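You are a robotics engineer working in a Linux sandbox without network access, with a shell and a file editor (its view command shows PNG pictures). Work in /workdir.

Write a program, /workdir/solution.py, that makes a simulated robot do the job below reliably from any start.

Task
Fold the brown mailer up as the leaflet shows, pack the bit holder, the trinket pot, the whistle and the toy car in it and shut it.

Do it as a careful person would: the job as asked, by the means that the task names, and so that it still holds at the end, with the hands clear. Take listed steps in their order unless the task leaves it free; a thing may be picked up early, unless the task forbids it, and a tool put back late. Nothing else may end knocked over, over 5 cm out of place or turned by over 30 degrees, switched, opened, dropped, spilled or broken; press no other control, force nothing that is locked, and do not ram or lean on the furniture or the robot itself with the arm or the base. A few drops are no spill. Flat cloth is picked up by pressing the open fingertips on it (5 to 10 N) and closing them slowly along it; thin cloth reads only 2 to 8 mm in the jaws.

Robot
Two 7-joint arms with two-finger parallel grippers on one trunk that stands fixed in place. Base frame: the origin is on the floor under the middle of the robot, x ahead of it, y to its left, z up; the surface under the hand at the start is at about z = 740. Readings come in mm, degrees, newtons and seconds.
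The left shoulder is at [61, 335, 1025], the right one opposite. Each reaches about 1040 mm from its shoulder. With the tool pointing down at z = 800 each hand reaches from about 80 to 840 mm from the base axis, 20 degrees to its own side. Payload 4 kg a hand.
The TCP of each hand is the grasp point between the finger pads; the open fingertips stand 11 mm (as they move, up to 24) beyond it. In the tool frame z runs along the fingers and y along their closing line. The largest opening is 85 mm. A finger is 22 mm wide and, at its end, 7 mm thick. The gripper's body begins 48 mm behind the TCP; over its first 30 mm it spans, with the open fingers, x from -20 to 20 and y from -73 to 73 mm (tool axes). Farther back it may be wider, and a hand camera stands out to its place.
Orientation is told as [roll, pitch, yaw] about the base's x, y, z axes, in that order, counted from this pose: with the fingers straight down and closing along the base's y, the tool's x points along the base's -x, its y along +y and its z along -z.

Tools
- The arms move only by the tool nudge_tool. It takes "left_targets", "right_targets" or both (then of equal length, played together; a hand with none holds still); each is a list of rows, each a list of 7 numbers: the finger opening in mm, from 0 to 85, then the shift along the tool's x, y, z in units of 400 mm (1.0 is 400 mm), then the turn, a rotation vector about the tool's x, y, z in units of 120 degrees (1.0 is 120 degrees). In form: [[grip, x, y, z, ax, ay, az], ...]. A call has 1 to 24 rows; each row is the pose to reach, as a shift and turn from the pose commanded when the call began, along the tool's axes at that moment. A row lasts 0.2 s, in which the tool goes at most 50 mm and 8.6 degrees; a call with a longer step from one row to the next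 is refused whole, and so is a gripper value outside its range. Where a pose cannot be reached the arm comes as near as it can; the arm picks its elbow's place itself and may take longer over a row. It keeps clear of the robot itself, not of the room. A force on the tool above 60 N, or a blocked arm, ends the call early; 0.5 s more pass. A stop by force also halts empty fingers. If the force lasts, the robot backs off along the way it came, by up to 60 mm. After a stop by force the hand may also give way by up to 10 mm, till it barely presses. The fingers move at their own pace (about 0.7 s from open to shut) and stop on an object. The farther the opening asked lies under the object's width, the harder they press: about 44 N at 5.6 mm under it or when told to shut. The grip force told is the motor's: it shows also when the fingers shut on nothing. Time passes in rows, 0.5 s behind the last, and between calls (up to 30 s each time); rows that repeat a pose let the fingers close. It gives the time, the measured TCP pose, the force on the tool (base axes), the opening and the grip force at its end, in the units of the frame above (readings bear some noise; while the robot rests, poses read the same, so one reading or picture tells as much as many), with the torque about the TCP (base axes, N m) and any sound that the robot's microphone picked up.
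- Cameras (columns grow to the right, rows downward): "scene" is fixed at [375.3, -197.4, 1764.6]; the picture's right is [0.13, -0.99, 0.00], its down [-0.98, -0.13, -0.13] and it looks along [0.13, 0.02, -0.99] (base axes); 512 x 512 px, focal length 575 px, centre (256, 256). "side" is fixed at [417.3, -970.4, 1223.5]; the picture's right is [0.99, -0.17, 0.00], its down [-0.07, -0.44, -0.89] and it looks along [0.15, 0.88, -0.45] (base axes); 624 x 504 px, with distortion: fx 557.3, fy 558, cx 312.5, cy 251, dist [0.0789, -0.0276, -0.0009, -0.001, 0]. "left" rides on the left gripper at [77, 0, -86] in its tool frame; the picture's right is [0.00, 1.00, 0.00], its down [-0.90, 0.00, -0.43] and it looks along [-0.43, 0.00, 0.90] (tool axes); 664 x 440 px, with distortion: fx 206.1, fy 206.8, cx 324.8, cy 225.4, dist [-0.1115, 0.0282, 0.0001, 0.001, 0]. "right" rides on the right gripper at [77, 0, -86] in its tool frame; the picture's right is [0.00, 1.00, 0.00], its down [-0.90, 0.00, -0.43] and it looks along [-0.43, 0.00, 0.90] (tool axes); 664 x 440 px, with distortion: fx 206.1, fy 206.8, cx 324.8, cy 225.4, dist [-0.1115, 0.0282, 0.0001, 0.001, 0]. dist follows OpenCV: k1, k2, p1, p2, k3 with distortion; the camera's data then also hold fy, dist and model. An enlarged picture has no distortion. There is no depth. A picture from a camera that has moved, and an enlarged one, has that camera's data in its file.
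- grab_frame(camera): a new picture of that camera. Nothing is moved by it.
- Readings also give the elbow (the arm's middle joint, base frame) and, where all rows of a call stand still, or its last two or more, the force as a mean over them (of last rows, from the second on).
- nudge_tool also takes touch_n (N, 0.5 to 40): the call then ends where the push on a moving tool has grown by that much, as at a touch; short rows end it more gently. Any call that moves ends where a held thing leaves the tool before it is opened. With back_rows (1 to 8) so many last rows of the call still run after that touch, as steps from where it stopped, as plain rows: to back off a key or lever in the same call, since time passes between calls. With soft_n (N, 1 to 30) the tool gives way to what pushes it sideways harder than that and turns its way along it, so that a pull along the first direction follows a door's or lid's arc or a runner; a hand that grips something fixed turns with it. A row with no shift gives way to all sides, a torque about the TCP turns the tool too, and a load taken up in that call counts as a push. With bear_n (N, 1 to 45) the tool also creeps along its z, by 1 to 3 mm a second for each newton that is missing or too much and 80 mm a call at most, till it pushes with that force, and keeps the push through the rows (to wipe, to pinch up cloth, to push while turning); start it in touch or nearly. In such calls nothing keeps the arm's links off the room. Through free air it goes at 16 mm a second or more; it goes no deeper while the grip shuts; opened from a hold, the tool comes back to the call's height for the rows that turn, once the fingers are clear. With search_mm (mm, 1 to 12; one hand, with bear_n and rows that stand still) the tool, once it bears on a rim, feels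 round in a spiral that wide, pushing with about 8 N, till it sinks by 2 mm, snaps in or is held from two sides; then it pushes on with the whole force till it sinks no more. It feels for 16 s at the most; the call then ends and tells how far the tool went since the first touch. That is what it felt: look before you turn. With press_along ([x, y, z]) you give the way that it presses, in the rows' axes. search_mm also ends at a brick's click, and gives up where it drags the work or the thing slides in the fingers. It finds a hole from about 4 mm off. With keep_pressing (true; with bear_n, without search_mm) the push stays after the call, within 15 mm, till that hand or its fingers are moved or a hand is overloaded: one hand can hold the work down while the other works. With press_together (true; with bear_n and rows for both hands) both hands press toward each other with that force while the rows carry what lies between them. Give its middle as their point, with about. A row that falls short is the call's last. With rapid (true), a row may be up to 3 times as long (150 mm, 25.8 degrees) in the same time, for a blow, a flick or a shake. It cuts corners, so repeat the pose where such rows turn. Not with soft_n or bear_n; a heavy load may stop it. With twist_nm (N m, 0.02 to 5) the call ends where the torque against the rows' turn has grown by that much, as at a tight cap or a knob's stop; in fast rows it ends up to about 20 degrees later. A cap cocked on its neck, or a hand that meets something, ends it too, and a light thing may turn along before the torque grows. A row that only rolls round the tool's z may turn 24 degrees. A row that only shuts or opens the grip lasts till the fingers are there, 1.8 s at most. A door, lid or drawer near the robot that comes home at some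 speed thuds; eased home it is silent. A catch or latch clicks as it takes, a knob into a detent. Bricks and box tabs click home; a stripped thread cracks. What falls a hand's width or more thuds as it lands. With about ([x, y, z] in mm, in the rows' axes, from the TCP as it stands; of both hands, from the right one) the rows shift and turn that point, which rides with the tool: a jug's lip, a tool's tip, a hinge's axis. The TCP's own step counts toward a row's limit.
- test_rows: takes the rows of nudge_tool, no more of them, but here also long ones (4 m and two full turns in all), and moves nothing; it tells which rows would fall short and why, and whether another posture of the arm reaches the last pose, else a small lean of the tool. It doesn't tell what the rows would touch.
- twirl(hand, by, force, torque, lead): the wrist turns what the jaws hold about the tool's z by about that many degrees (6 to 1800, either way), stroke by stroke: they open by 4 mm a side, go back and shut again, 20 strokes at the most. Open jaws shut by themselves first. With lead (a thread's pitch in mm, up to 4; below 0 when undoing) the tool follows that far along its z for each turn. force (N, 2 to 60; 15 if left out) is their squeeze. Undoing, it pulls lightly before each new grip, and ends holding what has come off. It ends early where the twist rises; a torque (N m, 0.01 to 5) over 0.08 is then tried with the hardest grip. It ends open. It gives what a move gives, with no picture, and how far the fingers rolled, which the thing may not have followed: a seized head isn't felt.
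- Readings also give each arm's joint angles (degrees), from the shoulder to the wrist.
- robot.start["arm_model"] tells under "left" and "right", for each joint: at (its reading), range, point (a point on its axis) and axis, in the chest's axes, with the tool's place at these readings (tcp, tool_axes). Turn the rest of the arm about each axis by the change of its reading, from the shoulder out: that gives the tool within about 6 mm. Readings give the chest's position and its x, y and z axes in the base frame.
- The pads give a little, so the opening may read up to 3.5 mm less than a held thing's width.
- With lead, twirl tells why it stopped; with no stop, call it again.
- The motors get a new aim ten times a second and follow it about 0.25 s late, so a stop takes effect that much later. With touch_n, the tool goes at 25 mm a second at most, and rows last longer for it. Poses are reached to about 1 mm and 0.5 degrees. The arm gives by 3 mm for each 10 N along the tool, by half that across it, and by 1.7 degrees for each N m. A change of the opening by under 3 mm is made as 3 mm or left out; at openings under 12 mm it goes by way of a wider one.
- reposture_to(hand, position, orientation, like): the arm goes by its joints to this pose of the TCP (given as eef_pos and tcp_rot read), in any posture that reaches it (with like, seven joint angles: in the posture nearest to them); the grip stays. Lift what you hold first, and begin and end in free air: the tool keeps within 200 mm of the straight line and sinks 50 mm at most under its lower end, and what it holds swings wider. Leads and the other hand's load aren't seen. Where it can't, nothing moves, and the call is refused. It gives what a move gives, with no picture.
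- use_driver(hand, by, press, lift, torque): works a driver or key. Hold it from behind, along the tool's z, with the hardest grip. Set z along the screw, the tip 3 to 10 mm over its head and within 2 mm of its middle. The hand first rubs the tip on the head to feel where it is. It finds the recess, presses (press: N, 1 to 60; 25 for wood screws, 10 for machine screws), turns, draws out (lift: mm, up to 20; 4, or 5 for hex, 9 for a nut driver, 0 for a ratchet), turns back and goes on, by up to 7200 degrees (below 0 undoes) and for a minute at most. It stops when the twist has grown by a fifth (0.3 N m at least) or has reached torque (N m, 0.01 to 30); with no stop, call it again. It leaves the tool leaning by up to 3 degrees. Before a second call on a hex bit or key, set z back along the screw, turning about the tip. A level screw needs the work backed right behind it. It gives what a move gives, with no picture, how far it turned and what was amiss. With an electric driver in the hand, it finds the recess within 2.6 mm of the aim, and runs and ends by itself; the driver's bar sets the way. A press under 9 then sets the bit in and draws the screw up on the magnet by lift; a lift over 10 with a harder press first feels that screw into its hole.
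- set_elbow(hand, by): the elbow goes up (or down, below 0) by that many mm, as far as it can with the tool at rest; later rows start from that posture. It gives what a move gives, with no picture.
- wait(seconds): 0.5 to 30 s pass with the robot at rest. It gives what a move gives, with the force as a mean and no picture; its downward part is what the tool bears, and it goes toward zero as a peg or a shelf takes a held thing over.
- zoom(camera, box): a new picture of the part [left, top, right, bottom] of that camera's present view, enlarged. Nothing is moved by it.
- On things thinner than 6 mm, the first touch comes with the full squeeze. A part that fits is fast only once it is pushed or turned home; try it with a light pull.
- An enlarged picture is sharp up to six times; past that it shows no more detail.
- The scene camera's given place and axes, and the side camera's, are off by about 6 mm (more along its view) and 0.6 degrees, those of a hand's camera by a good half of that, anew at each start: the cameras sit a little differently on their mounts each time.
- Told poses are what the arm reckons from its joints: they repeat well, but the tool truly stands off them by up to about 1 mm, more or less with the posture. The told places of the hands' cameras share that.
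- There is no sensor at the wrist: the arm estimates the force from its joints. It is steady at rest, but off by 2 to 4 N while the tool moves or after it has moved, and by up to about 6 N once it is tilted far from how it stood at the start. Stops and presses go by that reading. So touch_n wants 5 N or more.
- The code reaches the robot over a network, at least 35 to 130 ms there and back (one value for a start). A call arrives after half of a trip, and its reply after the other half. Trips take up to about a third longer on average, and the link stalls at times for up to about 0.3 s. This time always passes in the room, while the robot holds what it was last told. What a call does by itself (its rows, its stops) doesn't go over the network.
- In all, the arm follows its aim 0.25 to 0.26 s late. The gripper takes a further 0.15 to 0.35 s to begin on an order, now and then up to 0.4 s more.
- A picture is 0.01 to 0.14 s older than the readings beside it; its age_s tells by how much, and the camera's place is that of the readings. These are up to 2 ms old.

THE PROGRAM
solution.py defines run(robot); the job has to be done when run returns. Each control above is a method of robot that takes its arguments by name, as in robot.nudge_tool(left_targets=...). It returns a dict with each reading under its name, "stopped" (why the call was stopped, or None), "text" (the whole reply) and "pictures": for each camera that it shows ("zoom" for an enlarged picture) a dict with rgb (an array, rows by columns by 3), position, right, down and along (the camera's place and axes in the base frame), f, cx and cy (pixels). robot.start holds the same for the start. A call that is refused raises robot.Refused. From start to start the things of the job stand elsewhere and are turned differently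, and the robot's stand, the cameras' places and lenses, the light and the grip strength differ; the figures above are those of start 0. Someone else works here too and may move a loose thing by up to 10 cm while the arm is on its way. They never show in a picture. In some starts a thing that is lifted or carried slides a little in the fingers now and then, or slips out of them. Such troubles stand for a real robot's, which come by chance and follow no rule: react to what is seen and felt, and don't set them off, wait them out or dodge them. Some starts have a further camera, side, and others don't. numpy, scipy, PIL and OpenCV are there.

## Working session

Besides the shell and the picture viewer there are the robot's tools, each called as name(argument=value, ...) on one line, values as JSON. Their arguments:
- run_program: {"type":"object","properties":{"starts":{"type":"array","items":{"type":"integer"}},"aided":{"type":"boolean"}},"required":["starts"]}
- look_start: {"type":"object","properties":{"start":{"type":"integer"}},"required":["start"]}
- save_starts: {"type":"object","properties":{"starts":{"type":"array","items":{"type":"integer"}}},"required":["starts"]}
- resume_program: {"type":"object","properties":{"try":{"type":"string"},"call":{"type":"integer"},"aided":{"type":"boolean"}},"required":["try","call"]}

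Start 0 reads:
time_s: 0.0
left_eef_pos: [529.6, 121.7, 991.8]
left_tcp_rot: [0.0, 0.0, 0.0]
left_contact_force: [0.0, 0.1, 0.1]
left_ft_torque: [0.0, -0.03, -0.03]
left_width: 85.1
left_gripper_force: 0.0
left_joint angles: [12.9, 31.7, -18.8, 75.3, 10.1, 74.6, 148.2]
left_elbow: [275.1, 287.0, 1384.0]
right_eef_pos: [463.4, -282.9, 1047.2]
right_tcp_rot: [0.1, 0.0, 0.1]
right_contact_force: [0.1, -0.1, 0.1]
right_ft_torque: [0.02, 0.03, -0.02]
right_width: 85.1
right_gripper_force: 0.2
right_joint angles: [-41.4, 36.0, -83.2, 88.6, 35.8, 87.1, 137.8]
right_elbow: [235.1, -498.0, 1369.1]
chest position: [0.2, -0.0, 1024.8]
chest axes: [[1.0, 0.0004, 0.0], [-0.0004, 1.0, 0.0], [0.0, 0.0, 1.0]]
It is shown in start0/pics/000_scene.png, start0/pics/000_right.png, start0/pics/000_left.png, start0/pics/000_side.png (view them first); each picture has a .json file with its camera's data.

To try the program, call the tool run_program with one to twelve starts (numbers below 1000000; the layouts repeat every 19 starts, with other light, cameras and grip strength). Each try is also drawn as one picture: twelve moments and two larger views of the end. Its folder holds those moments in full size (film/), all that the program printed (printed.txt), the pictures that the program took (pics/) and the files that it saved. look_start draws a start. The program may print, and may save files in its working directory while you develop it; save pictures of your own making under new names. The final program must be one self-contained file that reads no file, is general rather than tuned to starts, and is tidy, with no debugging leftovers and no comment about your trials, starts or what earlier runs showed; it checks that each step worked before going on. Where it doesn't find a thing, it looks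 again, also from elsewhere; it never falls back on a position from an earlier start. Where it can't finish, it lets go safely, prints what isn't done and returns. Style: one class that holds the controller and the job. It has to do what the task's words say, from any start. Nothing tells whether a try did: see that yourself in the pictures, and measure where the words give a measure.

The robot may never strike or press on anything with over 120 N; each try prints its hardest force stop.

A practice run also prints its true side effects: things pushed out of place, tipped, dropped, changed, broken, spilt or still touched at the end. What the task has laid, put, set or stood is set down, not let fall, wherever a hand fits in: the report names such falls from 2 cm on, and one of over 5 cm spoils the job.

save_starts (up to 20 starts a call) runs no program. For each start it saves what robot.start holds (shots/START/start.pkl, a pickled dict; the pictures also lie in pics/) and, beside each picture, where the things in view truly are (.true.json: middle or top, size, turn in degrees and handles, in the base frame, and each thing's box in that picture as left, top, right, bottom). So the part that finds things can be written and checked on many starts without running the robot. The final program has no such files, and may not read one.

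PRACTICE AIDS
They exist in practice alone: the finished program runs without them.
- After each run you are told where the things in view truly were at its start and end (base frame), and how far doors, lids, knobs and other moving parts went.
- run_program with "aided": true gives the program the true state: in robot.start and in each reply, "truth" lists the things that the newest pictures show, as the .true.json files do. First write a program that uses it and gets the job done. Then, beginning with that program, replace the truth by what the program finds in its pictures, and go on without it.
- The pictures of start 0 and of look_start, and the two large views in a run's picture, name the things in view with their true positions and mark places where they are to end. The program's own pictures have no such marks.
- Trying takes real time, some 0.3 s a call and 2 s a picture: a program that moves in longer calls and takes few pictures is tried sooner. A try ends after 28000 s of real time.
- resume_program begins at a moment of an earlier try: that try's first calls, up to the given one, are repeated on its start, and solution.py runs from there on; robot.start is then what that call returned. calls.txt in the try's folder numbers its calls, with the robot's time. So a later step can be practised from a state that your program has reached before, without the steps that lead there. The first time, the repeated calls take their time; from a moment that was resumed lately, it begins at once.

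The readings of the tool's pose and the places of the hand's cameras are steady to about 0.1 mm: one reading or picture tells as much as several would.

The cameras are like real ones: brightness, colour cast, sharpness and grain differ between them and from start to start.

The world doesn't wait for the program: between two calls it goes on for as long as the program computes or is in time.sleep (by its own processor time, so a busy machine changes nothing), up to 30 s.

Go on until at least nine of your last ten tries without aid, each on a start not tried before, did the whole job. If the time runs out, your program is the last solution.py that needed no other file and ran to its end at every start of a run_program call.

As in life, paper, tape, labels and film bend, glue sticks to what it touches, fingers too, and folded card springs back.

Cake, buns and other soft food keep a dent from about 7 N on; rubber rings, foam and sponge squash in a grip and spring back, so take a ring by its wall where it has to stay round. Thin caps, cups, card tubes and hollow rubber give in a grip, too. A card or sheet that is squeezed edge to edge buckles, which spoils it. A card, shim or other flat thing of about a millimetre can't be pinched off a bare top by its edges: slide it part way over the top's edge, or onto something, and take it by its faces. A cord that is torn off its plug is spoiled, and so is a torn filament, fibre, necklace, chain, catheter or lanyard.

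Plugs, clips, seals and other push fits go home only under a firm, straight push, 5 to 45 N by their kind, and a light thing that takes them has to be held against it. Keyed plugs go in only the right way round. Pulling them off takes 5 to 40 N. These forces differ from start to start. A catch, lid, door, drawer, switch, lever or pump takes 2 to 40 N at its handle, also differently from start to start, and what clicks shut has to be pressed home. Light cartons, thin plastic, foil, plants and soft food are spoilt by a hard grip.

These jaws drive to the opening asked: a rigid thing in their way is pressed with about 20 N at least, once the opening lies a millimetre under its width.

```bash
cd /workdir; ls -laR . | head -50; for f in start0/pics/*.json; do echo $f; cat $f; echo; done; nproc; free -g; python3 -V
```

```text
.:
total 16
drwxr-xr-x  4 agent agent 4096 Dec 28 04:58 .
drwxr-xr-x 22 root  root  4096 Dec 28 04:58 ..
drwxr-xr-x  2 agent agent 4096 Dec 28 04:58 pics
drwxr-xr-x  3 agent agent 4096 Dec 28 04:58 start0

./pics:
total 8
drwxr-xr-x 2 agent agent 4096 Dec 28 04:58 .
drwxr-xr-x 4 agent agent 4096 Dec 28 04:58 ..

./start0:
total 12
drwxr-xr-x 3 agent agent 4096 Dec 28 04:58 .
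drwxr-xr-x 4 agent agent 4096 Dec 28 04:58 ..
drwxr-xr-x 2 agent agent 4096 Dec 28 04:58 pics

./start0/pics:
total 1712
drwxr-xr-x 2 agent agent   4096 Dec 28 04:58 .
drwxr-xr-x 3 agent agent   4096 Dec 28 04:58 ..
-rw-r--r-- 1 agent agent    263 Jan  1  1970 000_left.json
-rw-r--r-- 1 agent agent 470149 Jan  1  1970 000_left.png
-rw-r--r-- 1 agent agent    271 Jan  1  1970 000_right.json
-rw-r--r-- 1 agent agent 445570 Jan  1  1970 000_right.png
-rw-r--r-- 1 agent agent    196 Jan  1  1970 000_scene.json
-rw-r--r-- 1 agent agent 391058 Jan  1  1970 000_scene.png
-rw-r--r-- 1 agent agent    275 Jan  1  1970 000_side.json
-rw-r--r-- 1 agent agent 417090 Jan  1  1970 000_side.png
start0/pics/000_left.json
{"position": [452.3, 121.7, 1077.5], "right": [-0.0, 1.0, -0.0001], "down": [0.9025, 0.0, 0.4306], "along": [0.4306, -0.0, -0.9025], "f": 206.1, "cx": 324.8, "cy": 225.4, "fy": 206.8, "dist": [-0.1115, 0.0282, 0.0001, 0.001, 0], "model": "radial", "age_s": 0.125}
start0/pics/000_right.json
{"position": [386.7, -283.2, 1133.3], "right": [-0.0011, 1.0, 0.0001], "down": [0.9026, 0.0009, 0.4305], "along": [0.4305, 0.0006, -0.9026], "f": 206.1, "cx": 324.8, "cy": 225.4, "fy": 206.8, "dist": [-0.1115, 0.0282, 0.0001, 0.001, 0], "model": "radial", "age_s": 0.101}
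start0/pics/000_scene.json
{"position": [375.3, -197.4, 1764.6], "right": [0.1338, -0.991, 0.0], "down": [-0.9824, -0.1326, -0.1315], "along": [0.1303, 0.0176, -0.9913], "f": 574.9, "cx": 256.0, "cy": 256.0, "age_s": 0.118}
start0/pics/000_side.json
{"position": [417.3, -970.4, 1223.5], "right": [0.9862, -0.1656, 0.0], "down": [-0.0741, -0.4412, -0.8944], "along": [0.1481, 0.882, -0.4473], "f": 557.3, "cx": 312.5, "cy": 251.0, "fy": 558.0, "dist": [0.0789, -0.0276, -0.0009, -0.001, 0], "model": "radial", "age_s": 0.107}
2
               total        used        free      shared  buff/cache   available
Mem:               3           0           3           0           0           3
Swap:              0           0           0
Python 3.13.15
```

View /workdir/start0/pics/000_scene.png

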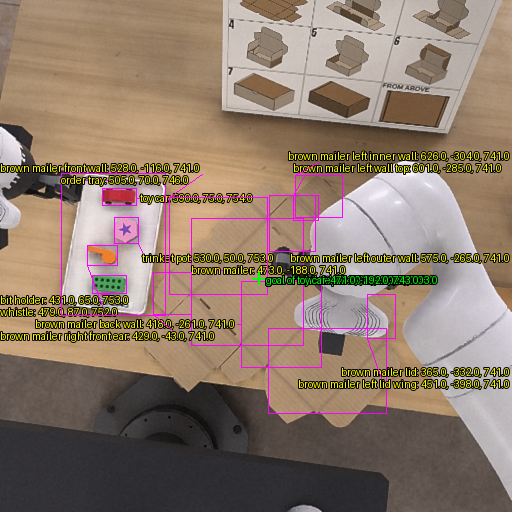

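View /workdir/start0/pics/000_right.png

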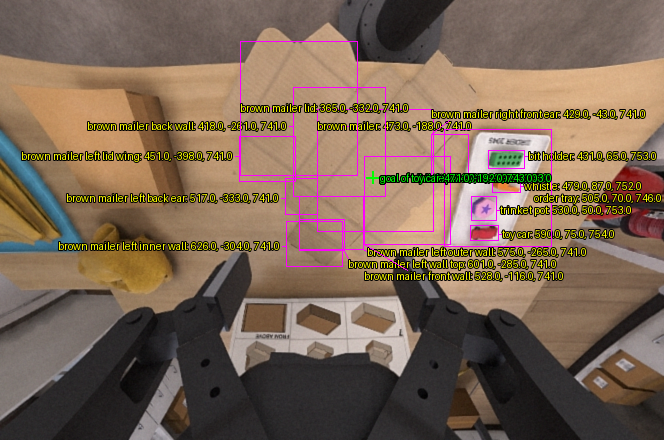

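View /workdir/start0/pics/000_left.png

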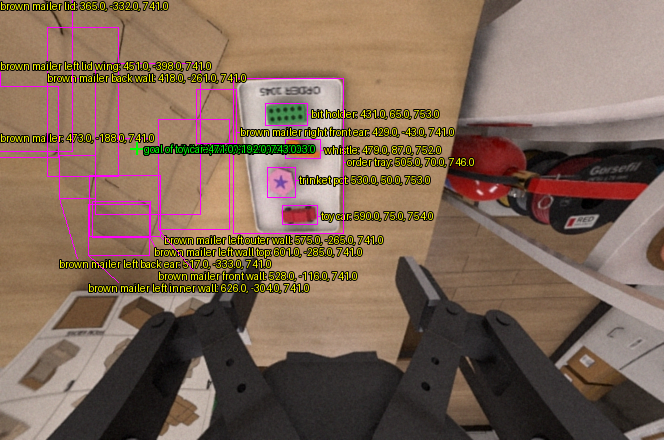

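View /workdir/start0/pics/000_side.png

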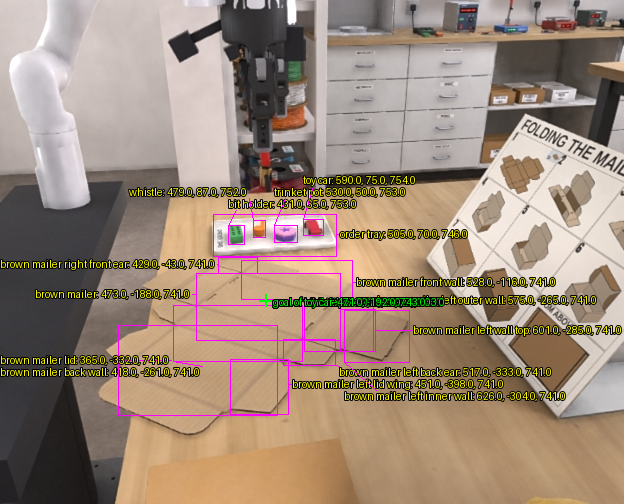

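save_starts(starts=[0,1,2,3,4,5,6,7,8,9,10,11,12,13,14,15,16,17,18])

```text
shots/0: start.pkl, pics/000_scene.true.json, pics/000_right.true.json, pics/000_left.true.json, pics/000_side.true.json
shots/1: start.pkl, pics/000_scene.true.json, pics/000_right.true.json, pics/000_left.true.json, pics/000_side.true.json
shots/2: start.pkl, pics/000_scene.true.json, pics/000_right.true.json, pics/000_left.true.json, pics/000_side.true.json
shots/3: start.pkl, pics/000_scene.true.json, pics/000_right.true.json, pics/000_left.true.json, pics/000_side.true.json
shots/4: start.pkl, pics/000_scene.true.json, pics/000_right.true.json, pics/000_left.true.json, pics/000_side.true.json
shots/5: start.pkl, pics/000_scene.true.json, pics/000_right.true.json, pics/000_left.true.json, pics/000_side.true.json
shots/6: start.pkl, pics/000_scene.true.json, pics/000_right.true.json, pics/000_left.true.json, pics/000_side.true.json
shots/7: start.pkl, pics/000_scene.true.json, pics/000_right.true.json, pics/000_left.true.json, pics/000_side.true.json
shots/8: start.pkl, pics/000_scene.true.json, pics/000_right.true.json, pics/000_left.true.json, pics/000_side.true.json
shots/9: start.pkl, pics/000_scene.true.json, pics/000_right.true.json, pics/000_left.true.json, pics/000_side.true.json
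shots/10: start.pkl, pics/000_scene.true.json, pics/000_right.true.json, pics/000_left.true.json, pics/000_side.true.json
shots/11: start.pkl, pics/000_scene.true.json, pics/000_right.true.json, pics/000_left.true.json, pics/000_side.true.json
shots/12: start.pkl, pics/000_scene.true.json, pics/000_right.true.json, pics/000_left.true.json, pics/000_side.true.json
shots/13: start.pkl, pics/000_scene.true.json, pics/000_right.true.json, pics/000_left.true.json, pics/000_side.true.json
shots/14: start.pkl, pics/000_scene.true.json, pics/000_right.true.json, pics/000_left.true.json, pics/000_side.true.json
shots/15: start.pkl, pics/000_scene.true.json, pics/000_right.true.json, pics/000_left.true.json, pics/000_side.true.json
shots/16: start.pkl, pics/000_scene.true.json, pics/000_right.true.json, pics/000_left.true.json, pics/000_side.true.json
shots/17: start.pkl, pics/000_scene.true.json, pics/000_right.true.json, pics/000_left.true.json, pics/000_side.true.json
shots/18: start.pkl, pics/000_scene.true.json, pics/000_right.true.json, pics/000_left.true.json, pics/000_side.true.json
```

```bash
cd /workdir; ls -la shots/0 shots/0/pics; cat shots/0/pics/000_scene.true.json; python3 -c "
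import pickle
s=pickle.load(open('shots/0/start.pkl','rb'))
for k,v in s.items():
    if k=='pictures':
        for c,p in v.items(): print(c,{a:(b if a!='rgb' else b.shape) for a,b in p.items()})
    else: print(k,v)
"
```

```text
shots/0:
total 3420
drwxr-xr-x  3 agent agent    4096 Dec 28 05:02 .
drwxr-xr-x 21 agent agent    4096 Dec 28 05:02 ..
drwxr-xr-x  2 agent agent    4096 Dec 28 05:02 pics
-rw-r--r--  1 agent agent 3488222 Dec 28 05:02 start.pkl

shots/0/pics:
total 1704
drwxr-xr-x 2 agent agent   4096 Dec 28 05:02 .
drwxr-xr-x 3 agent agent   4096 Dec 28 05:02 ..
-rw-r--r-- 1 agent agent    263 Jan  1  1970 000_left.json
-rw-r--r-- 1 agent agent 466990 Jan  1  1970 000_left.png
-rw-r--r-- 1 agent agent   3228 Jan  1  1970 000_left.true.json
-rw-r--r-- 1 agent agent    271 Jan  1  1970 000_right.json
-rw-r--r-- 1 agent agent 440568 Jan  1  1970 000_right.png
-rw-r--r-- 1 agent agent   3238 Jan  1  1970 000_right.true.json
-rw-r--r-- 1 agent agent    196 Jan  1  1970 000_scene.json
-rw-r--r-- 1 agent agent 382746 Jan  1  1970 000_scene.png
-rw-r--r-- 1 agent agent   3208 Jan  1  1970 000_scene.true.json
-rw-r--r-- 1 agent agent    275 Jan  1  1970 000_side.json
-rw-r--r-- 1 agent agent 402769 Jan  1  1970 000_side.png
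-rw-r--r-- 1 agent agent   3240 Jan  1  1970 000_side.true.json
{"time_s": 0.0, "things": [{"name": "brown mailer", "centre": [473.0, -188.0, 741.0], "size": [196.0, 123.0, 3.0], "yaw": 143.0, "tilt": 0, "foot_top_z": [740.0, 743.0], "box": [191, 218, 303, 345]}, {"name": "bit holder", "centre": [431.0, 65.0, 753.0], "size": [56.0, 26.0, 18.0], "yaw": -87.0, "tilt": 0, "foot_top_z": [744.0, 762.0], "box": [92, 275, 126, 293]}, {"name": "brown mailer inside", "top": [471.0, -192.0, 743.0], "size": [152.0, 96.0], "yaw": 143.0}, {"name": "trinket pot", "centre": [530.0, 50.0, 753.0], "size": [46.0, 40.0, 18.0], "yaw": -80.0, "tilt": 0, "foot_top_z": [744.0, 762.0], "box": [114, 217, 138, 243]}, {"name": "whistle", "centre": [479.0, 87.0, 752.0], "size": [53.0, 24.0, 17.0], "yaw": -95.0, "tilt": 0, "foot_top_z": [744.0, 761.0], "box": [87, 245, 117, 265]}, {"name": "toy car", "centre": [590.0, 75.0, 754.0], "size": [60.0, 29.0, 20.0], "yaw": -84.0, "tilt": 0, "foot_top_z": [744.0, 764.0], "box": [102, 188, 136, 205]}, {"name": "order tray", "centre": [505.0, 70.0, 746.0], "size": [150.0, 240.0, 12.0], "yaw": -90.0, "tilt": 0, "foot_top_z": [740.0, 752.0], "box": [61, 173, 165, 315]}, {"name": "brown mailer back wall", "centre": [418.0, -261.0, 741.0], "moves": "turns", "axis": [-0.8, 0.6, 0.0], "pivot": [436.0, -237.0, 741.0], "now": -0.0, "shut_open": [90.0, 0.0], "box": [241, 281, 321, 367]}, {"name": "brown mailer left back ear", "centre": [517.0, -333.0, 741.0], "handles": [[537.0, -343.0, 741.0]], "moves": "turns", "axis": [-0.6, -0.8, 0.0], "pivot": [494.0, -318.0, 741.0], "now": 0.0, "shut_open": [90.0, 0.0]}, {"name": "brown mailer right front ear", "centre": [429.0, -43.0, 741.0], "handles": [[409.0, -33.0, 741.0]], "moves": "turns", "axis": [0.6, 0.8, 0.0], "pivot":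 [453.0, -58.0, 741.0], "now": -0.0, "shut_open": [90.0, 0.0], "box": [153, 272, 191, 314]}, {"name": "brown mailer lid", "centre": [365.0, -332.0, 741.0], "moves": "turns", "axis": [-0.8, 0.6, 0.0], "pivot": [401.0, -284.0, 741.0], "now": 0.0, "shut_open": [90.0, 0.0], "box": [268, 328, 386, 413]}, {"name": "brown mailer left outer wall", "centre": [575.0, -265.0, 741.0], "moves": "turns", "axis": [-0.6, -0.8, 0.0], "pivot": [552.0, -248.0, 741.0], "now": 0.0, "shut_open": [90.0, 0.0], "box": [269, 195, 315, 251]}, {"name": "brown mailer left lid wing", "centre": [451.0, -398.0, 741.0], "handles": [[458.0, -420.0, 741.0]], "moves": "turns", "axis": [-0.6, -0.8, 0.0], "pivot": [435.0, -383.0, 741.0], "now": 0.0, "shut_open": [90.0, 0.0], "box": [367, 294, 395, 338]}, {"name": "brown mailer left wall top", "centre": [601.0, -285.0, 741.0], "moves": "turns", "axis": [-0.6, -0.8, 0.0], "pivot": [598.0, -283.0, 741.0], "now": 0.0, "shut_open": [90.0, 0.0], "box": [293, 195, 318, 220]}, {"name": "brown mailer front wall", "centre": [528.0, -116.0, 741.0], "moves": "turns", "axis": [0.8, -0.6, 0.0], "pivot": [510.0, -139.0, 741.0], "now": 0.0, "shut_open": [90.0, 0.0], "box": [169, 197, 267, 294]}, {"name": "brown mailer left inner wall", "centre": [626.0, -304.0, 741.0], "handles": [[643.0, -316.0, 741.0]], "moves": "turns", "axis": [-0.6, -0.8, 0.0], "pivot": [603.0, -287.0, 741.0], "now": 0.0, "shut_open": [90.0, 0.0], "box": [295, 175, 342, 217]}]}stopped None
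text time_s: 0.0
left_eef_pos: [529.6, 121.7, 991.8]
left_tcp_rot: [0.0, 0.0, 0.0]
left_contact_force: [0.0, 0.1, 0.1]
left_ft_torque: [0.0, -0.03, -0.03]
left_width: 85.1
left_gripper_force: 0.0
left_joint angles: [12.9, 31.7, -18.8, 75.3, 10.1, 74.6, 148.2]
left_elbow: [275.1, 287.0, 1384.0]
right_eef_pos: [463.4, -282.9, 1047.2]
right_tcp_rot: [0.1, 0.0, 0.1]
right_contact_force: [0.1, -0.1, 0.1]
right_ft_torque: [0.02, 0.03, -0.02]
right_width: 85.1
right_gripper_force: 0.2
right_joint angles: [-41.4, 36.0, -83.2, 88.6, 35.8, 87.1, 137.8]
right_elbow: [235.1, -498.0, 1369.1]
chest position: [0.2, -0.0, 1024.8]
chest axes: [[1.0, 0.0004, 0.0], [-0.0004, 1.0, 0.0], [0.0, 0.0, 1.0]]
time_s 0.0
left_eef_pos [529.6, 121.7, 991.8]
left_tcp_rot [0.0, 0.0, 0.0]
left_contact_force [0.0, 0.1, 0.1]
left_ft_torque [0.0, -0.03, -0.03]
left_width 85.1
left_gripper_force 0.0
left_joint angles [12.9, 31.7, -18.8, 75.3, 10.1, 74.6, 148.2]
left_elbow [275.1, 287.0, 1384.0]
right_eef_pos [463.4, -282.9, 1047.2]
right_tcp_rot [0.1, 0.0, 0.1]
right_contact_force [0.1, -0.1, 0.1]
right_ft_torque [0.02, 0.03, -0.02]
right_width 85.1
right_gripper_force 0.2
right_joint angles [-41.4, 36.0, -83.2, 88.6, 35.8, 87.1, 137.8]
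right_elbow [235.1, -498.0, 1369.1]
chest position [0.2, -0.0, 1024.8]
chest axes [[1.0, 0.0004, 0.0], [-0.0004, 1.0, 0.0], [0.0, 0.0, 1.0]]
scene {'position': array([ 375.3, -197.4, 1764.6]), 'right': array([ 0.1338, -0.991 ,  0.    ]), 'down': array([-0.9824, -0.1326, -0.1315]), 'along': array([ 0.1303,  0.0176, -0.9913]), 'f': 574.9, 'cx': 256.0, 'cy': 256.0, 'age_s': 0.118, 'rgb': (512, 512, 3)}
right {'position': array([ 386.7, -283.2, 1133.3]), 'right': array([-1.1e-03,  1.0e+00,  1.0e-04]), 'down': array([9.026e-01, 9.000e-04, 4.305e-01]), 'along': array([ 4.305e-01,  6.000e-04, -9.026e-01]), 'f': 206.1, 'cx': 324.8, 'cy': 225.4, 'fy': 206.8, 'dist': array([-1.115e-01,  2.820e-02,  1.000e-04,  1.000e-03,  0.000e+00]), 'model': 'radial', 'age_s': 0.101, 'rgb': (440, 664, 3)}
left {'position': array([ 452.3,  121.7, 1077.5]), 'right': array([-0.e+00,  1.e+00, -1.e-04]), 'down': array([0.9025, 0.    , 0.4306]), 'along': array([ 0.4306, -0.    , -0.9025]), 'f': 206.1, 'cx': 324.8, 'cy': 225.4, 'fy': 206.8, 'dist': array([-1.115e-01,  2.820e-02,  1.000e-04,  1.000e-03,  0.000e+00]), 'model': 'radial', 'age_s': 0.125, 'rgb': (440, 664, 3)}
side {'position': array([ 417.3, -970.4, 1223.5]), 'right': array([ 0.9862, -0.1656,  0.    ]), 'down': array([-0.0741, -0.4412, -0.8944]), 'along': array([ 0.1481,  0.882 , -0.4473]), 'f': 557.3, 'cx': 312.5, 'cy': 251.0, 'fy': 558.0, 'dist': array([ 0.0789, -0.0276, -0.0009, -0.001 ,  0.    ]), 'model': 'radial', 'age_s': 0.107, 'rgb': (504, 624, 3)}
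arm_model {'left': {'at': [12.94, 31.72, -18.75, 75.34, 10.15, 74.57, 148.24], 'range': [[-175.0, 175.0], [-126.0, 126.0], [-175.0, 175.0], [2.0, 145.0], [-175.0, 175.0], [-117.0, 117.0], [-175.0, 175.0]], 'point': [[60.0, 330.0, -128.4], [61.2, 335.2, 0.0], [170.4, 316.7, 179.0], [275.2, 286.4, 359.0], [442.9, 175.2, 304.6], [529.6, 121.3, 276.4], [529.6, 121.3, 108.9]], 'axis': [[0.0, 0.0, -1.0], [0.2239, 0.9746, 0.0], [0.5124, -0.1177, 0.8507], [0.4785, 0.8617, -0.169], [0.8196, -0.5074, -0.2663], [0.5266, 0.8501, 0.0008], [0.0002, 0.0008, -1.0]], 'slides': [False, False, False, False, False, False, False], 'tcp': [529.6, 121.4, -33.1], 'tool_axes': [[-1.0, 0.0003, -0.0002], [0.0003, 1.0, 0.0008], [0.0002, 0.0008, -1.0]]}, 'right': {'at': [-41.41, 36.03, -83.18, 88.58, 35.76, 87.1, 137.81], 'range': [[-175.0, 175.0], [-126.0, 126.0], [-175.0, 175.0], [2.0, 145.0], [-175.0, 175.0], [-117.0, 117.0], [-175.0, 175.0]], 'point': [[60.0, -330.0, -128.4], [56.4, -334.0, 0.0], [145.0, -420.7, 170.1], [234.5, -498.6, 344.0], [385.3, -354.7, 337.3], [463.5, -283.5, 332.0], [463.5, -283.2, 164.6]], 'axis': [[0.0, 0.0, 1.0], [0.6615, 0.75, 0.0], [-0.4411, 0.3891, -0.8087], [-0.5236, 0.6203, 0.584], [-0.7395, -0.6713, 0.0499], [-0.6721, 0.7405, 0.0005], [-0.0002, -0.0009, 1.0]], 'slides': [False, False, False, False, False, False, False], 'tcp': [463.5, -283.1, 22.5], 'tool_axes': [[-1.0, -0.0006, -0.0002], [-0.0006, 1.0, 0.0009], [0.0002, 0.0009, -1.0]]}}
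```

```bash
cd /workdir; python3 -c "
from PIL import Image
import glob
W=Image.new('RGB',(512*4,512*3))
for i in range(12):
    W.paste(Image.open(f'shots/{i}/pics/000_scene.png'),((i%4)*512,(i//4)*512))
W.save('pics/m1.png')
W=Image.new('RGB',(512*4,512*2))
for i in range(12,19):
    j=i-12
    W.paste(Image.open(f'shots/{i}/pics/000_scene.png'),((j%4)*512,(j//4)*512))
W.save('pics/m2.png')
"; pip list 2>/dev/null
```

```text
(no output)
```

View /workdir/pics/m1.png

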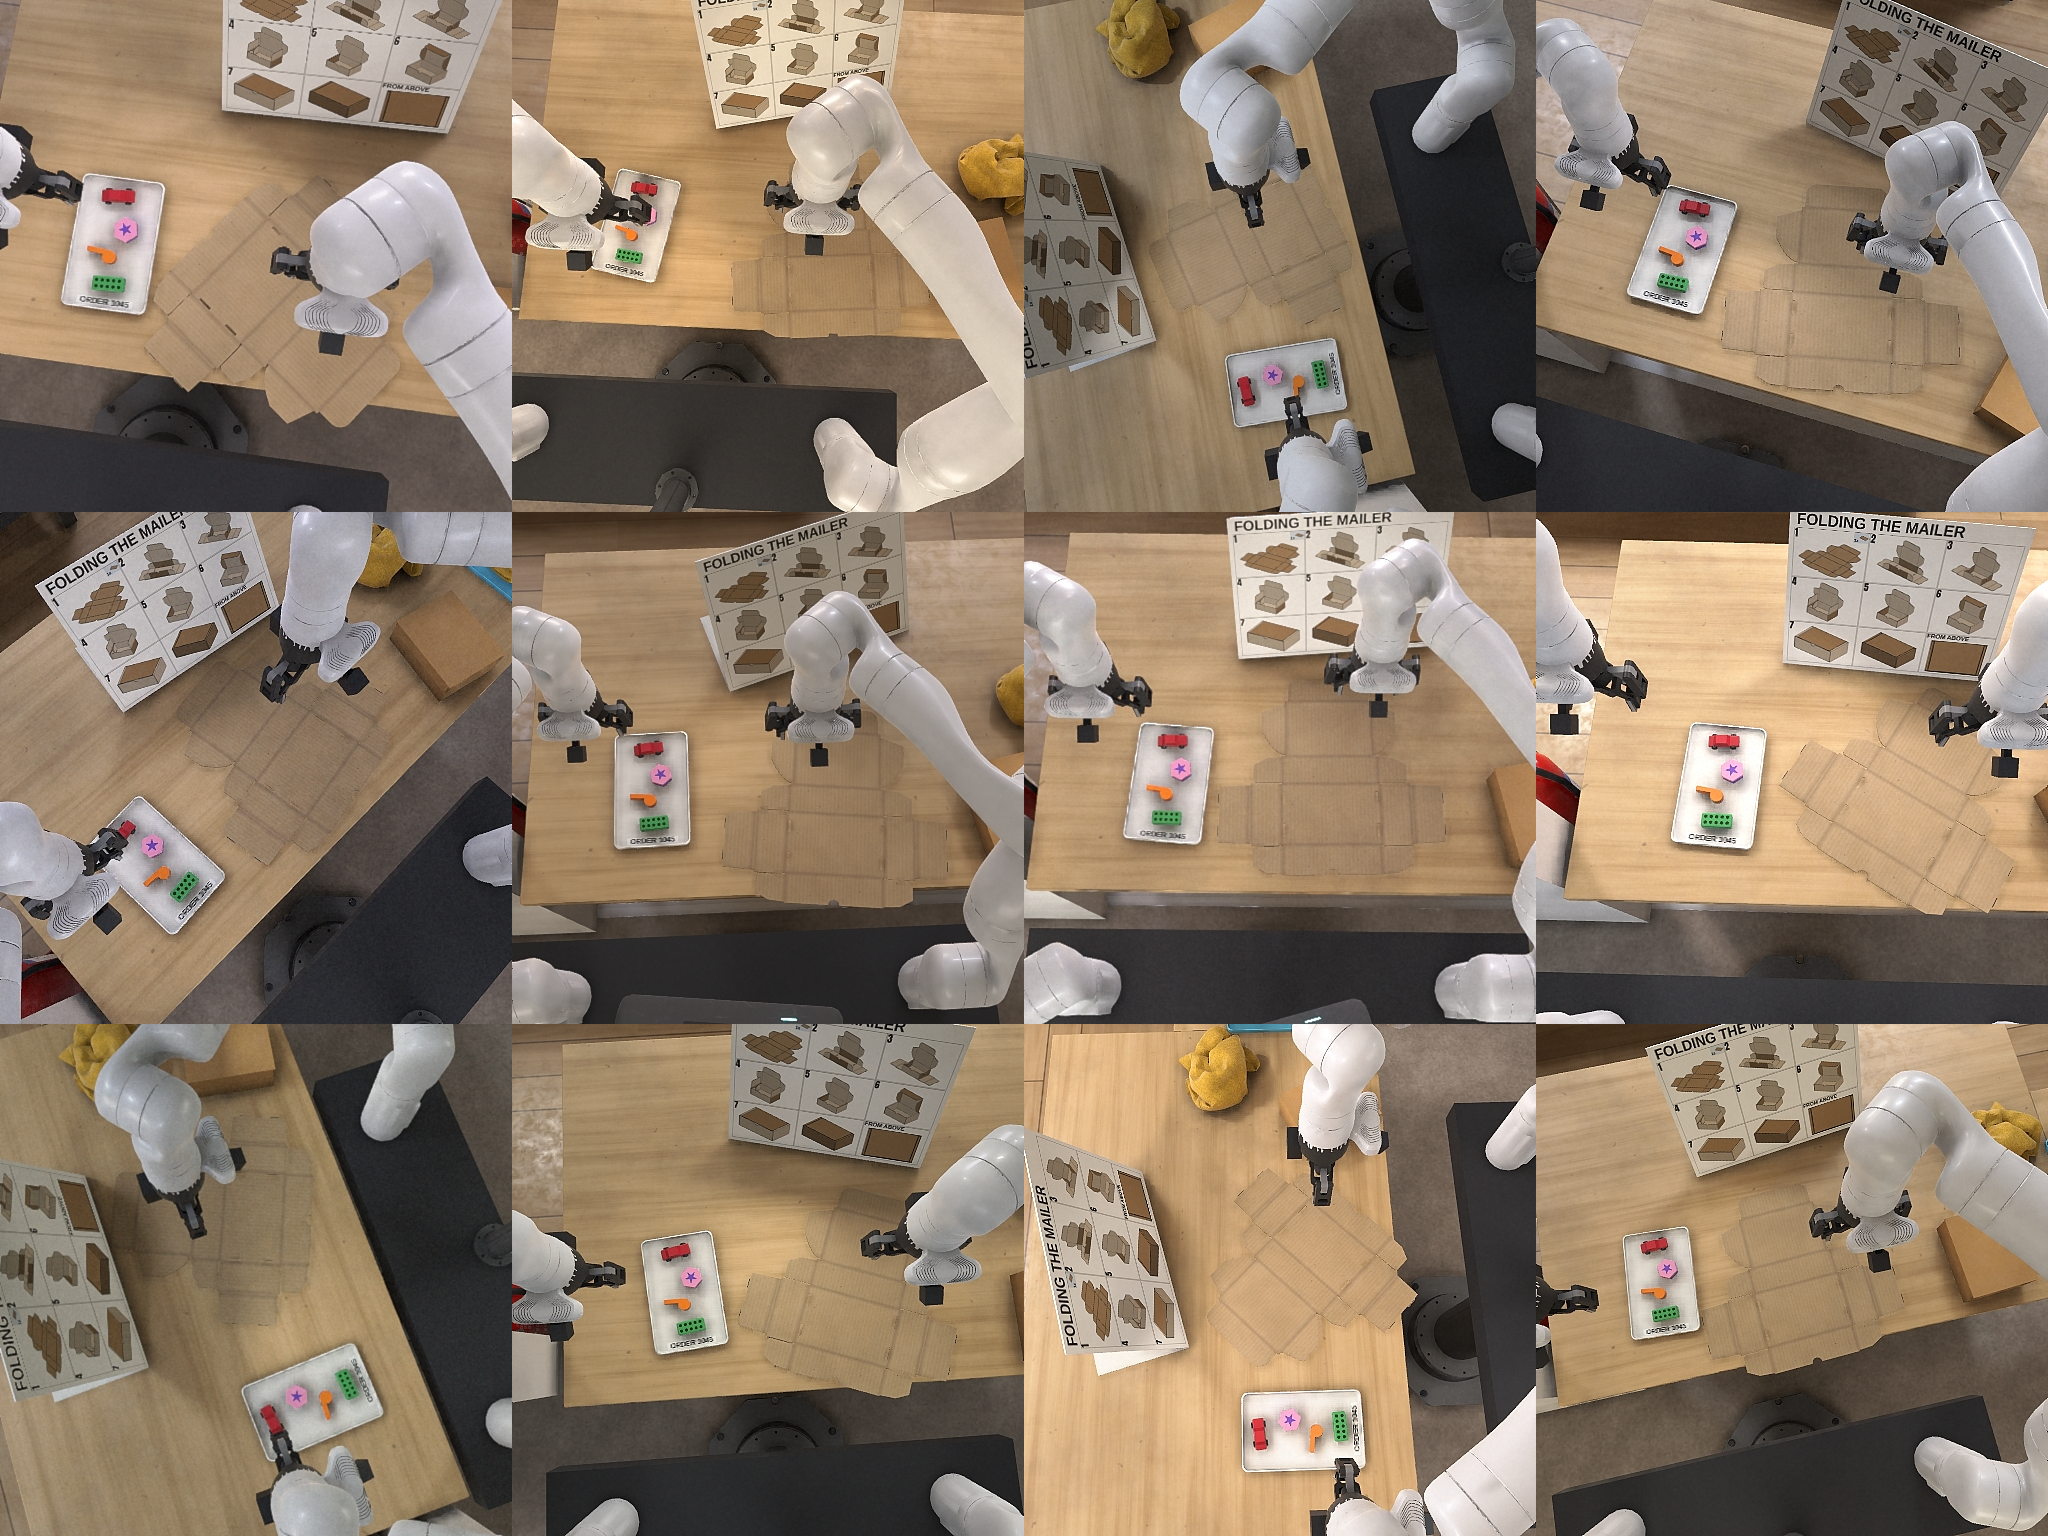

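View /workdir/pics/m2.png

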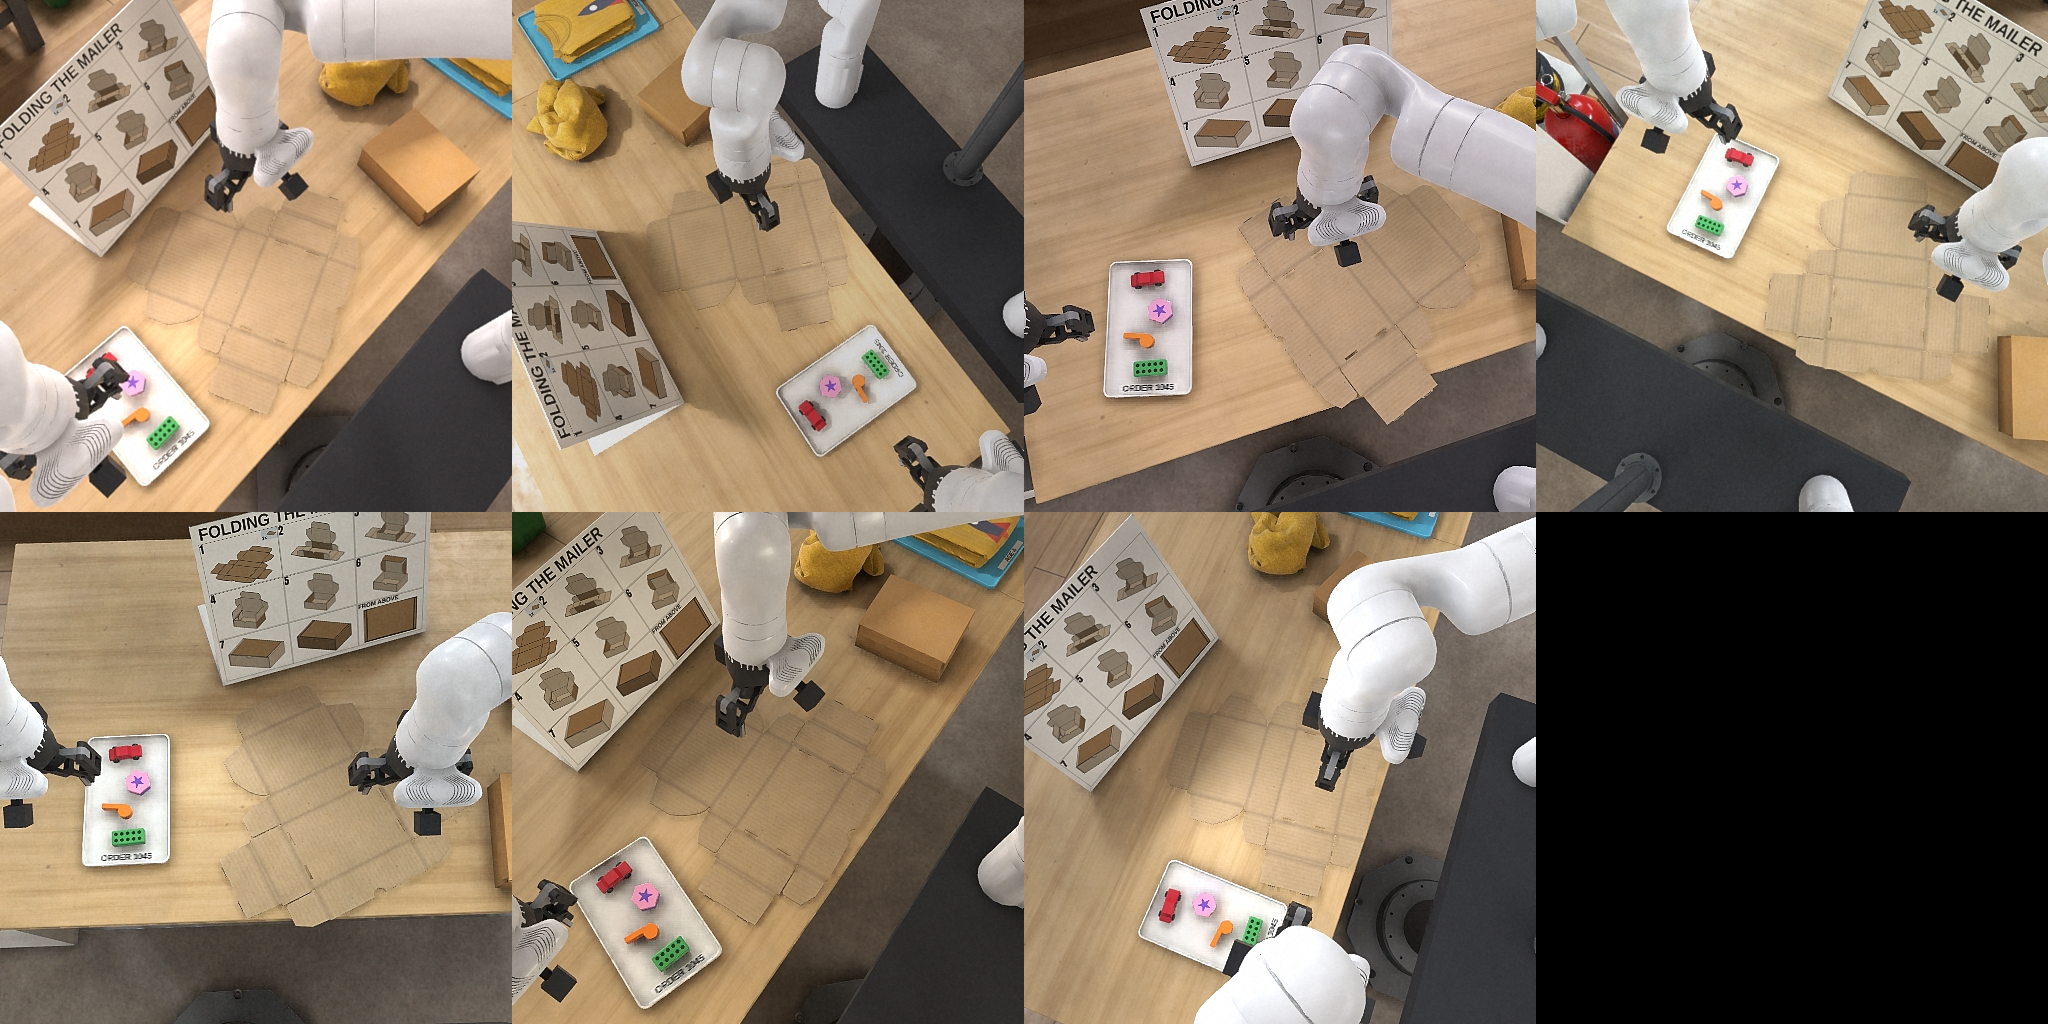

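```bash
cd /workdir; python3 -c "
import json,glob,pickle
for i in range(19):
    T={}
    for f in glob.glob(f'shots/{i}/pics/*.true.json'):
        for t in json.load(open(f))['things']: T[t['name']]=t
    s=pickle.load(open(f'shots/{i}/start.pkl','rb'))
    m=T['brown mailer'];ins=T['brown mailer inside'];tr=T['order tray']
    print(i,m['centre'],m['size'],m['yaw'],ins['size'],ins['top'],'tray',tr['centre'],tr['yaw'], 'front',T['brown mailer front wall']['centre'], s['chest position'])
    print('    ',[(n,T[n]['size'],T[n]['yaw']) for n in T if 'mailer' not in n and 'tray' not in n])
"; python3 -c "import cv2,scipy,numpy;print(cv2.__version__,scipy.__version__,numpy.__version__)"; python3 -c "import mujoco"; python3 -c "import matplotlib"; which gcc g++ cc
```

```text
0 [473.0, -188.0, 741.0] [196.0, 123.0, 3.0] 143.0 [152.0, 96.0] [471.0, -192.0, 743.0] tray [505.0, 70.0, 746.0] -90.0 front [528.0, -116.0, 741.0] [0.2, -0.0, 1024.8]
     [('bit holder', [56.0, 26.0, 18.0], -87.0), ('trinket pot', [46.0, 40.0, 18.0], -80.0), ('whistle', [53.0, 24.0, 17.0], -95.0), ('toy car', [60.0, 29.0, 20.0], -84.0)]
4.12.0 1.16.1 2.3.5Traceback (most recent call last):
  File "<string>", line 9, in <module>
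    print(i,m['centre'],m['size'],m['yaw'],ins['size'],ins['top'],'tray',tr['centre'],tr['yaw'], 'front',T['brown mailer front wall']['centre'], s['chest position'])
                                                                                                         ~^^^^^^^^^^^^^^^^^^^^^^^^^^^
KeyError: 'brown mailer front wall'
Traceback (most recent call last):
  File "<string>", line 1, in <module>
    import matplotlib
ModuleNotFoundError: No module named 'matplotlib'
which: no gcc in (/usr/local/sbin:/usr/local/bin:/usr/sbin:/usr/bin:/sbin:/bin)
which: no g++ in (/usr/local/sbin:/usr/local/bin:/usr/sbin:/usr/bin:/sbin:/bin)
which: no cc in (/usr/local/sbin:/usr/local/bin:/usr/sbin:/usr/bin:/sbin:/bin)
```

```bash
cd /workdir; python3 -c "
import json,glob,pickle
import numpy as np
allp={}
for i in range(19):
    T={}
    for f in glob.glob(f'shots/{i}/pics/*.true.json'):
        for t in json.load(open(f))['things']: T[t['name']]=t
    s=pickle.load(open(f'shots/{i}/start.pkl','rb'))
    m=T['brown mailer'];ins=T['brown mailer inside'];tr=T['order tray']
    print(i,m['centre'],m['size'],m['yaw'],ins['size'],ins['top'],'tray',tr['centre'],tr['yaw'], s['chest position'],s['chest axes'][0], list(s['pictures']))
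    print('    ',[(n,T[n]['size'],T[n]['yaw']) for n in T if 'mailer' not in n and 'tray' not in n])
    a=np.radians(m['yaw']);R=np.array([[np.cos(a),-np.sin(a)],[np.sin(a),np.cos(a)]])
    for n,t in T.items():
        if 'pivot' in t:
            loc=lambda p:np.round(R.T@(np.array(p[:2])-m['centre'][:2]),0).tolist()
            allp.setdefault(n,[]).append((i,loc(t['centre']),loc(t['pivot']),[loc(h) for h in t.get('handles',[])],t['shut_open']))
for n in sorted(allp):
    print(n)
    for r in allp[n][:4]: print('   ',r)
"
```

```text
0 [473.0, -188.0, 741.0] [196.0, 123.0, 3.0] 143.0 [152.0, 96.0] [471.0, -192.0, 743.0] tray [505.0, 70.0, 746.0] -90.0 [0.2, -0.0, 1024.8] [1.0, 0.0004, 0.0] ['scene', 'right', 'left', 'side']
     [('bit holder', [56.0, 26.0, 18.0], -87.0), ('trinket pot', [46.0, 40.0, 18.0], -80.0), ('whistle', [53.0, 24.0, 17.0], -95.0), ('toy car', [60.0, 29.0, 20.0], -84.0)]
1 [398.0, -311.0, 741.0] [196.0, 123.0, 3.0] -85.0 [152.0, 96.0] [402.0, -311.0, 743.0] tray [509.0, 134.0, 746.0] -101.0 [-0.1, 0.2, 1024.8] [1.0, 0.0004, 0.0] ['scene', 'right', 'left', 'side']
     [('bit holder', [56.0, 26.0, 18.0], -98.0), ('trinket pot', [46.0, 40.0, 18.0], -91.0), ('whistle', [53.0, 24.0, 17.0], -106.0), ('toy car', [60.0, 29.0, 20.0], -95.0)]
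2 [446.0, -197.0, 741.0] [196.0, 123.0, 3.0] -78.0 [152.0, 96.0] [450.0, -196.0, 743.0] tray [510.0, 137.0, 746.0] -93.0 [-0.0, -0.1, 1024.8] [1.0, 0.0004, 0.0] ['scene', 'right', 'left', 'side']
     [('bit holder', [56.0, 26.0, 18.0], -90.0), ('trinket pot', [46.0, 40.0, 18.0], -83.0), ('whistle', [53.0, 24.0, 17.0], -98.0), ('toy car', [60.0, 29.0, 20.0], -87.0)]
3 [439.0, -163.0, 741.0] [196.0, 123.0, 3.0] -78.0 [152.0, 96.0] [443.0, -163.0, 743.0] tray [505.0, 170.0, 746.0] -90.0 [-0.0, 0.0, 1024.8] [1.0, 0.0004, 0.0] ['scene', 'right', 'left', 'side']
     [('bit holder', [56.0, 26.0, 18.0], -87.0), ('trinket pot', [46.0, 40.0, 18.0], -80.0), ('whistle', [53.0, 24.0, 17.0], -95.0), ('toy car', [60.0, 29.0, 20.0], -84.0)]
4 [440.0, -222.0, 741.0] [196.0, 123.0, 3.0] -80.0 [152.0, 96.0] [444.0, -221.0, 743.0] tray [503.0, 137.0, 746.0] -86.0 [0.0, 0.0, 1024.8] [1.0, 0.0004, 0.0] ['scene', 'right', 'left', 'side']
     [('bit holder', [56.0, 26.0, 18.0], -83.0), ('trinket pot', [46.0, 40.0, 18.0], -76.0), ('whistle', [53.0, 24.0, 17.0], -91.0), ('toy car', [60.0, 29.0, 20.0], -80.0)]
5 [327.0, -186.0, 741.0] [196.0, 123.0, 3.0] -96.0 [152.0, 96.0] [331.0, -187.0, 743.0] tray [456.0, 177.0, 746.0] -89.0 [0.1, 0.0, 1024.8] [1.0, 0.0004, 0.0] ['scene', 'right', 'left', 'side']
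     [('bit holder', [56.0, 26.0, 18.0], -86.0), ('trinket pot', [46.0, 40.0, 18.0], -79.0), ('whistle', [53.0, 24.0, 17.0], -94.0), ('toy car', [60.0, 29.0, 20.0], -83.0)]
6 [388.0, -100.0, 741.0] [196.0, 123.0, 3.0] -89.0 [152.0, 96.0] [392.0, -100.0, 743.0] tray [447.0, 219.0, 746.0] -94.0 [-0.2, 0.1, 1024.7] [1.0, 0.0004, 0.0] ['scene', 'right', 'left', 'side']
     [('bit holder', [56.0, 26.0, 18.0], -91.0), ('trinket pot', [46.0, 40.0, 18.0], -84.0), ('whistle', [53.0, 24.0, 17.0], -99.0), ('toy car', [60.0, 29.0, 20.0], -88.0)]Traceback (most recent call last):
  File "<string>", line 10, in <module>
    m=T['brown mailer'];ins=T['brown mailer inside'];tr=T['order tray']
                                                        ~^^^^^^^^^^^^^^
KeyError: 'order tray'
```

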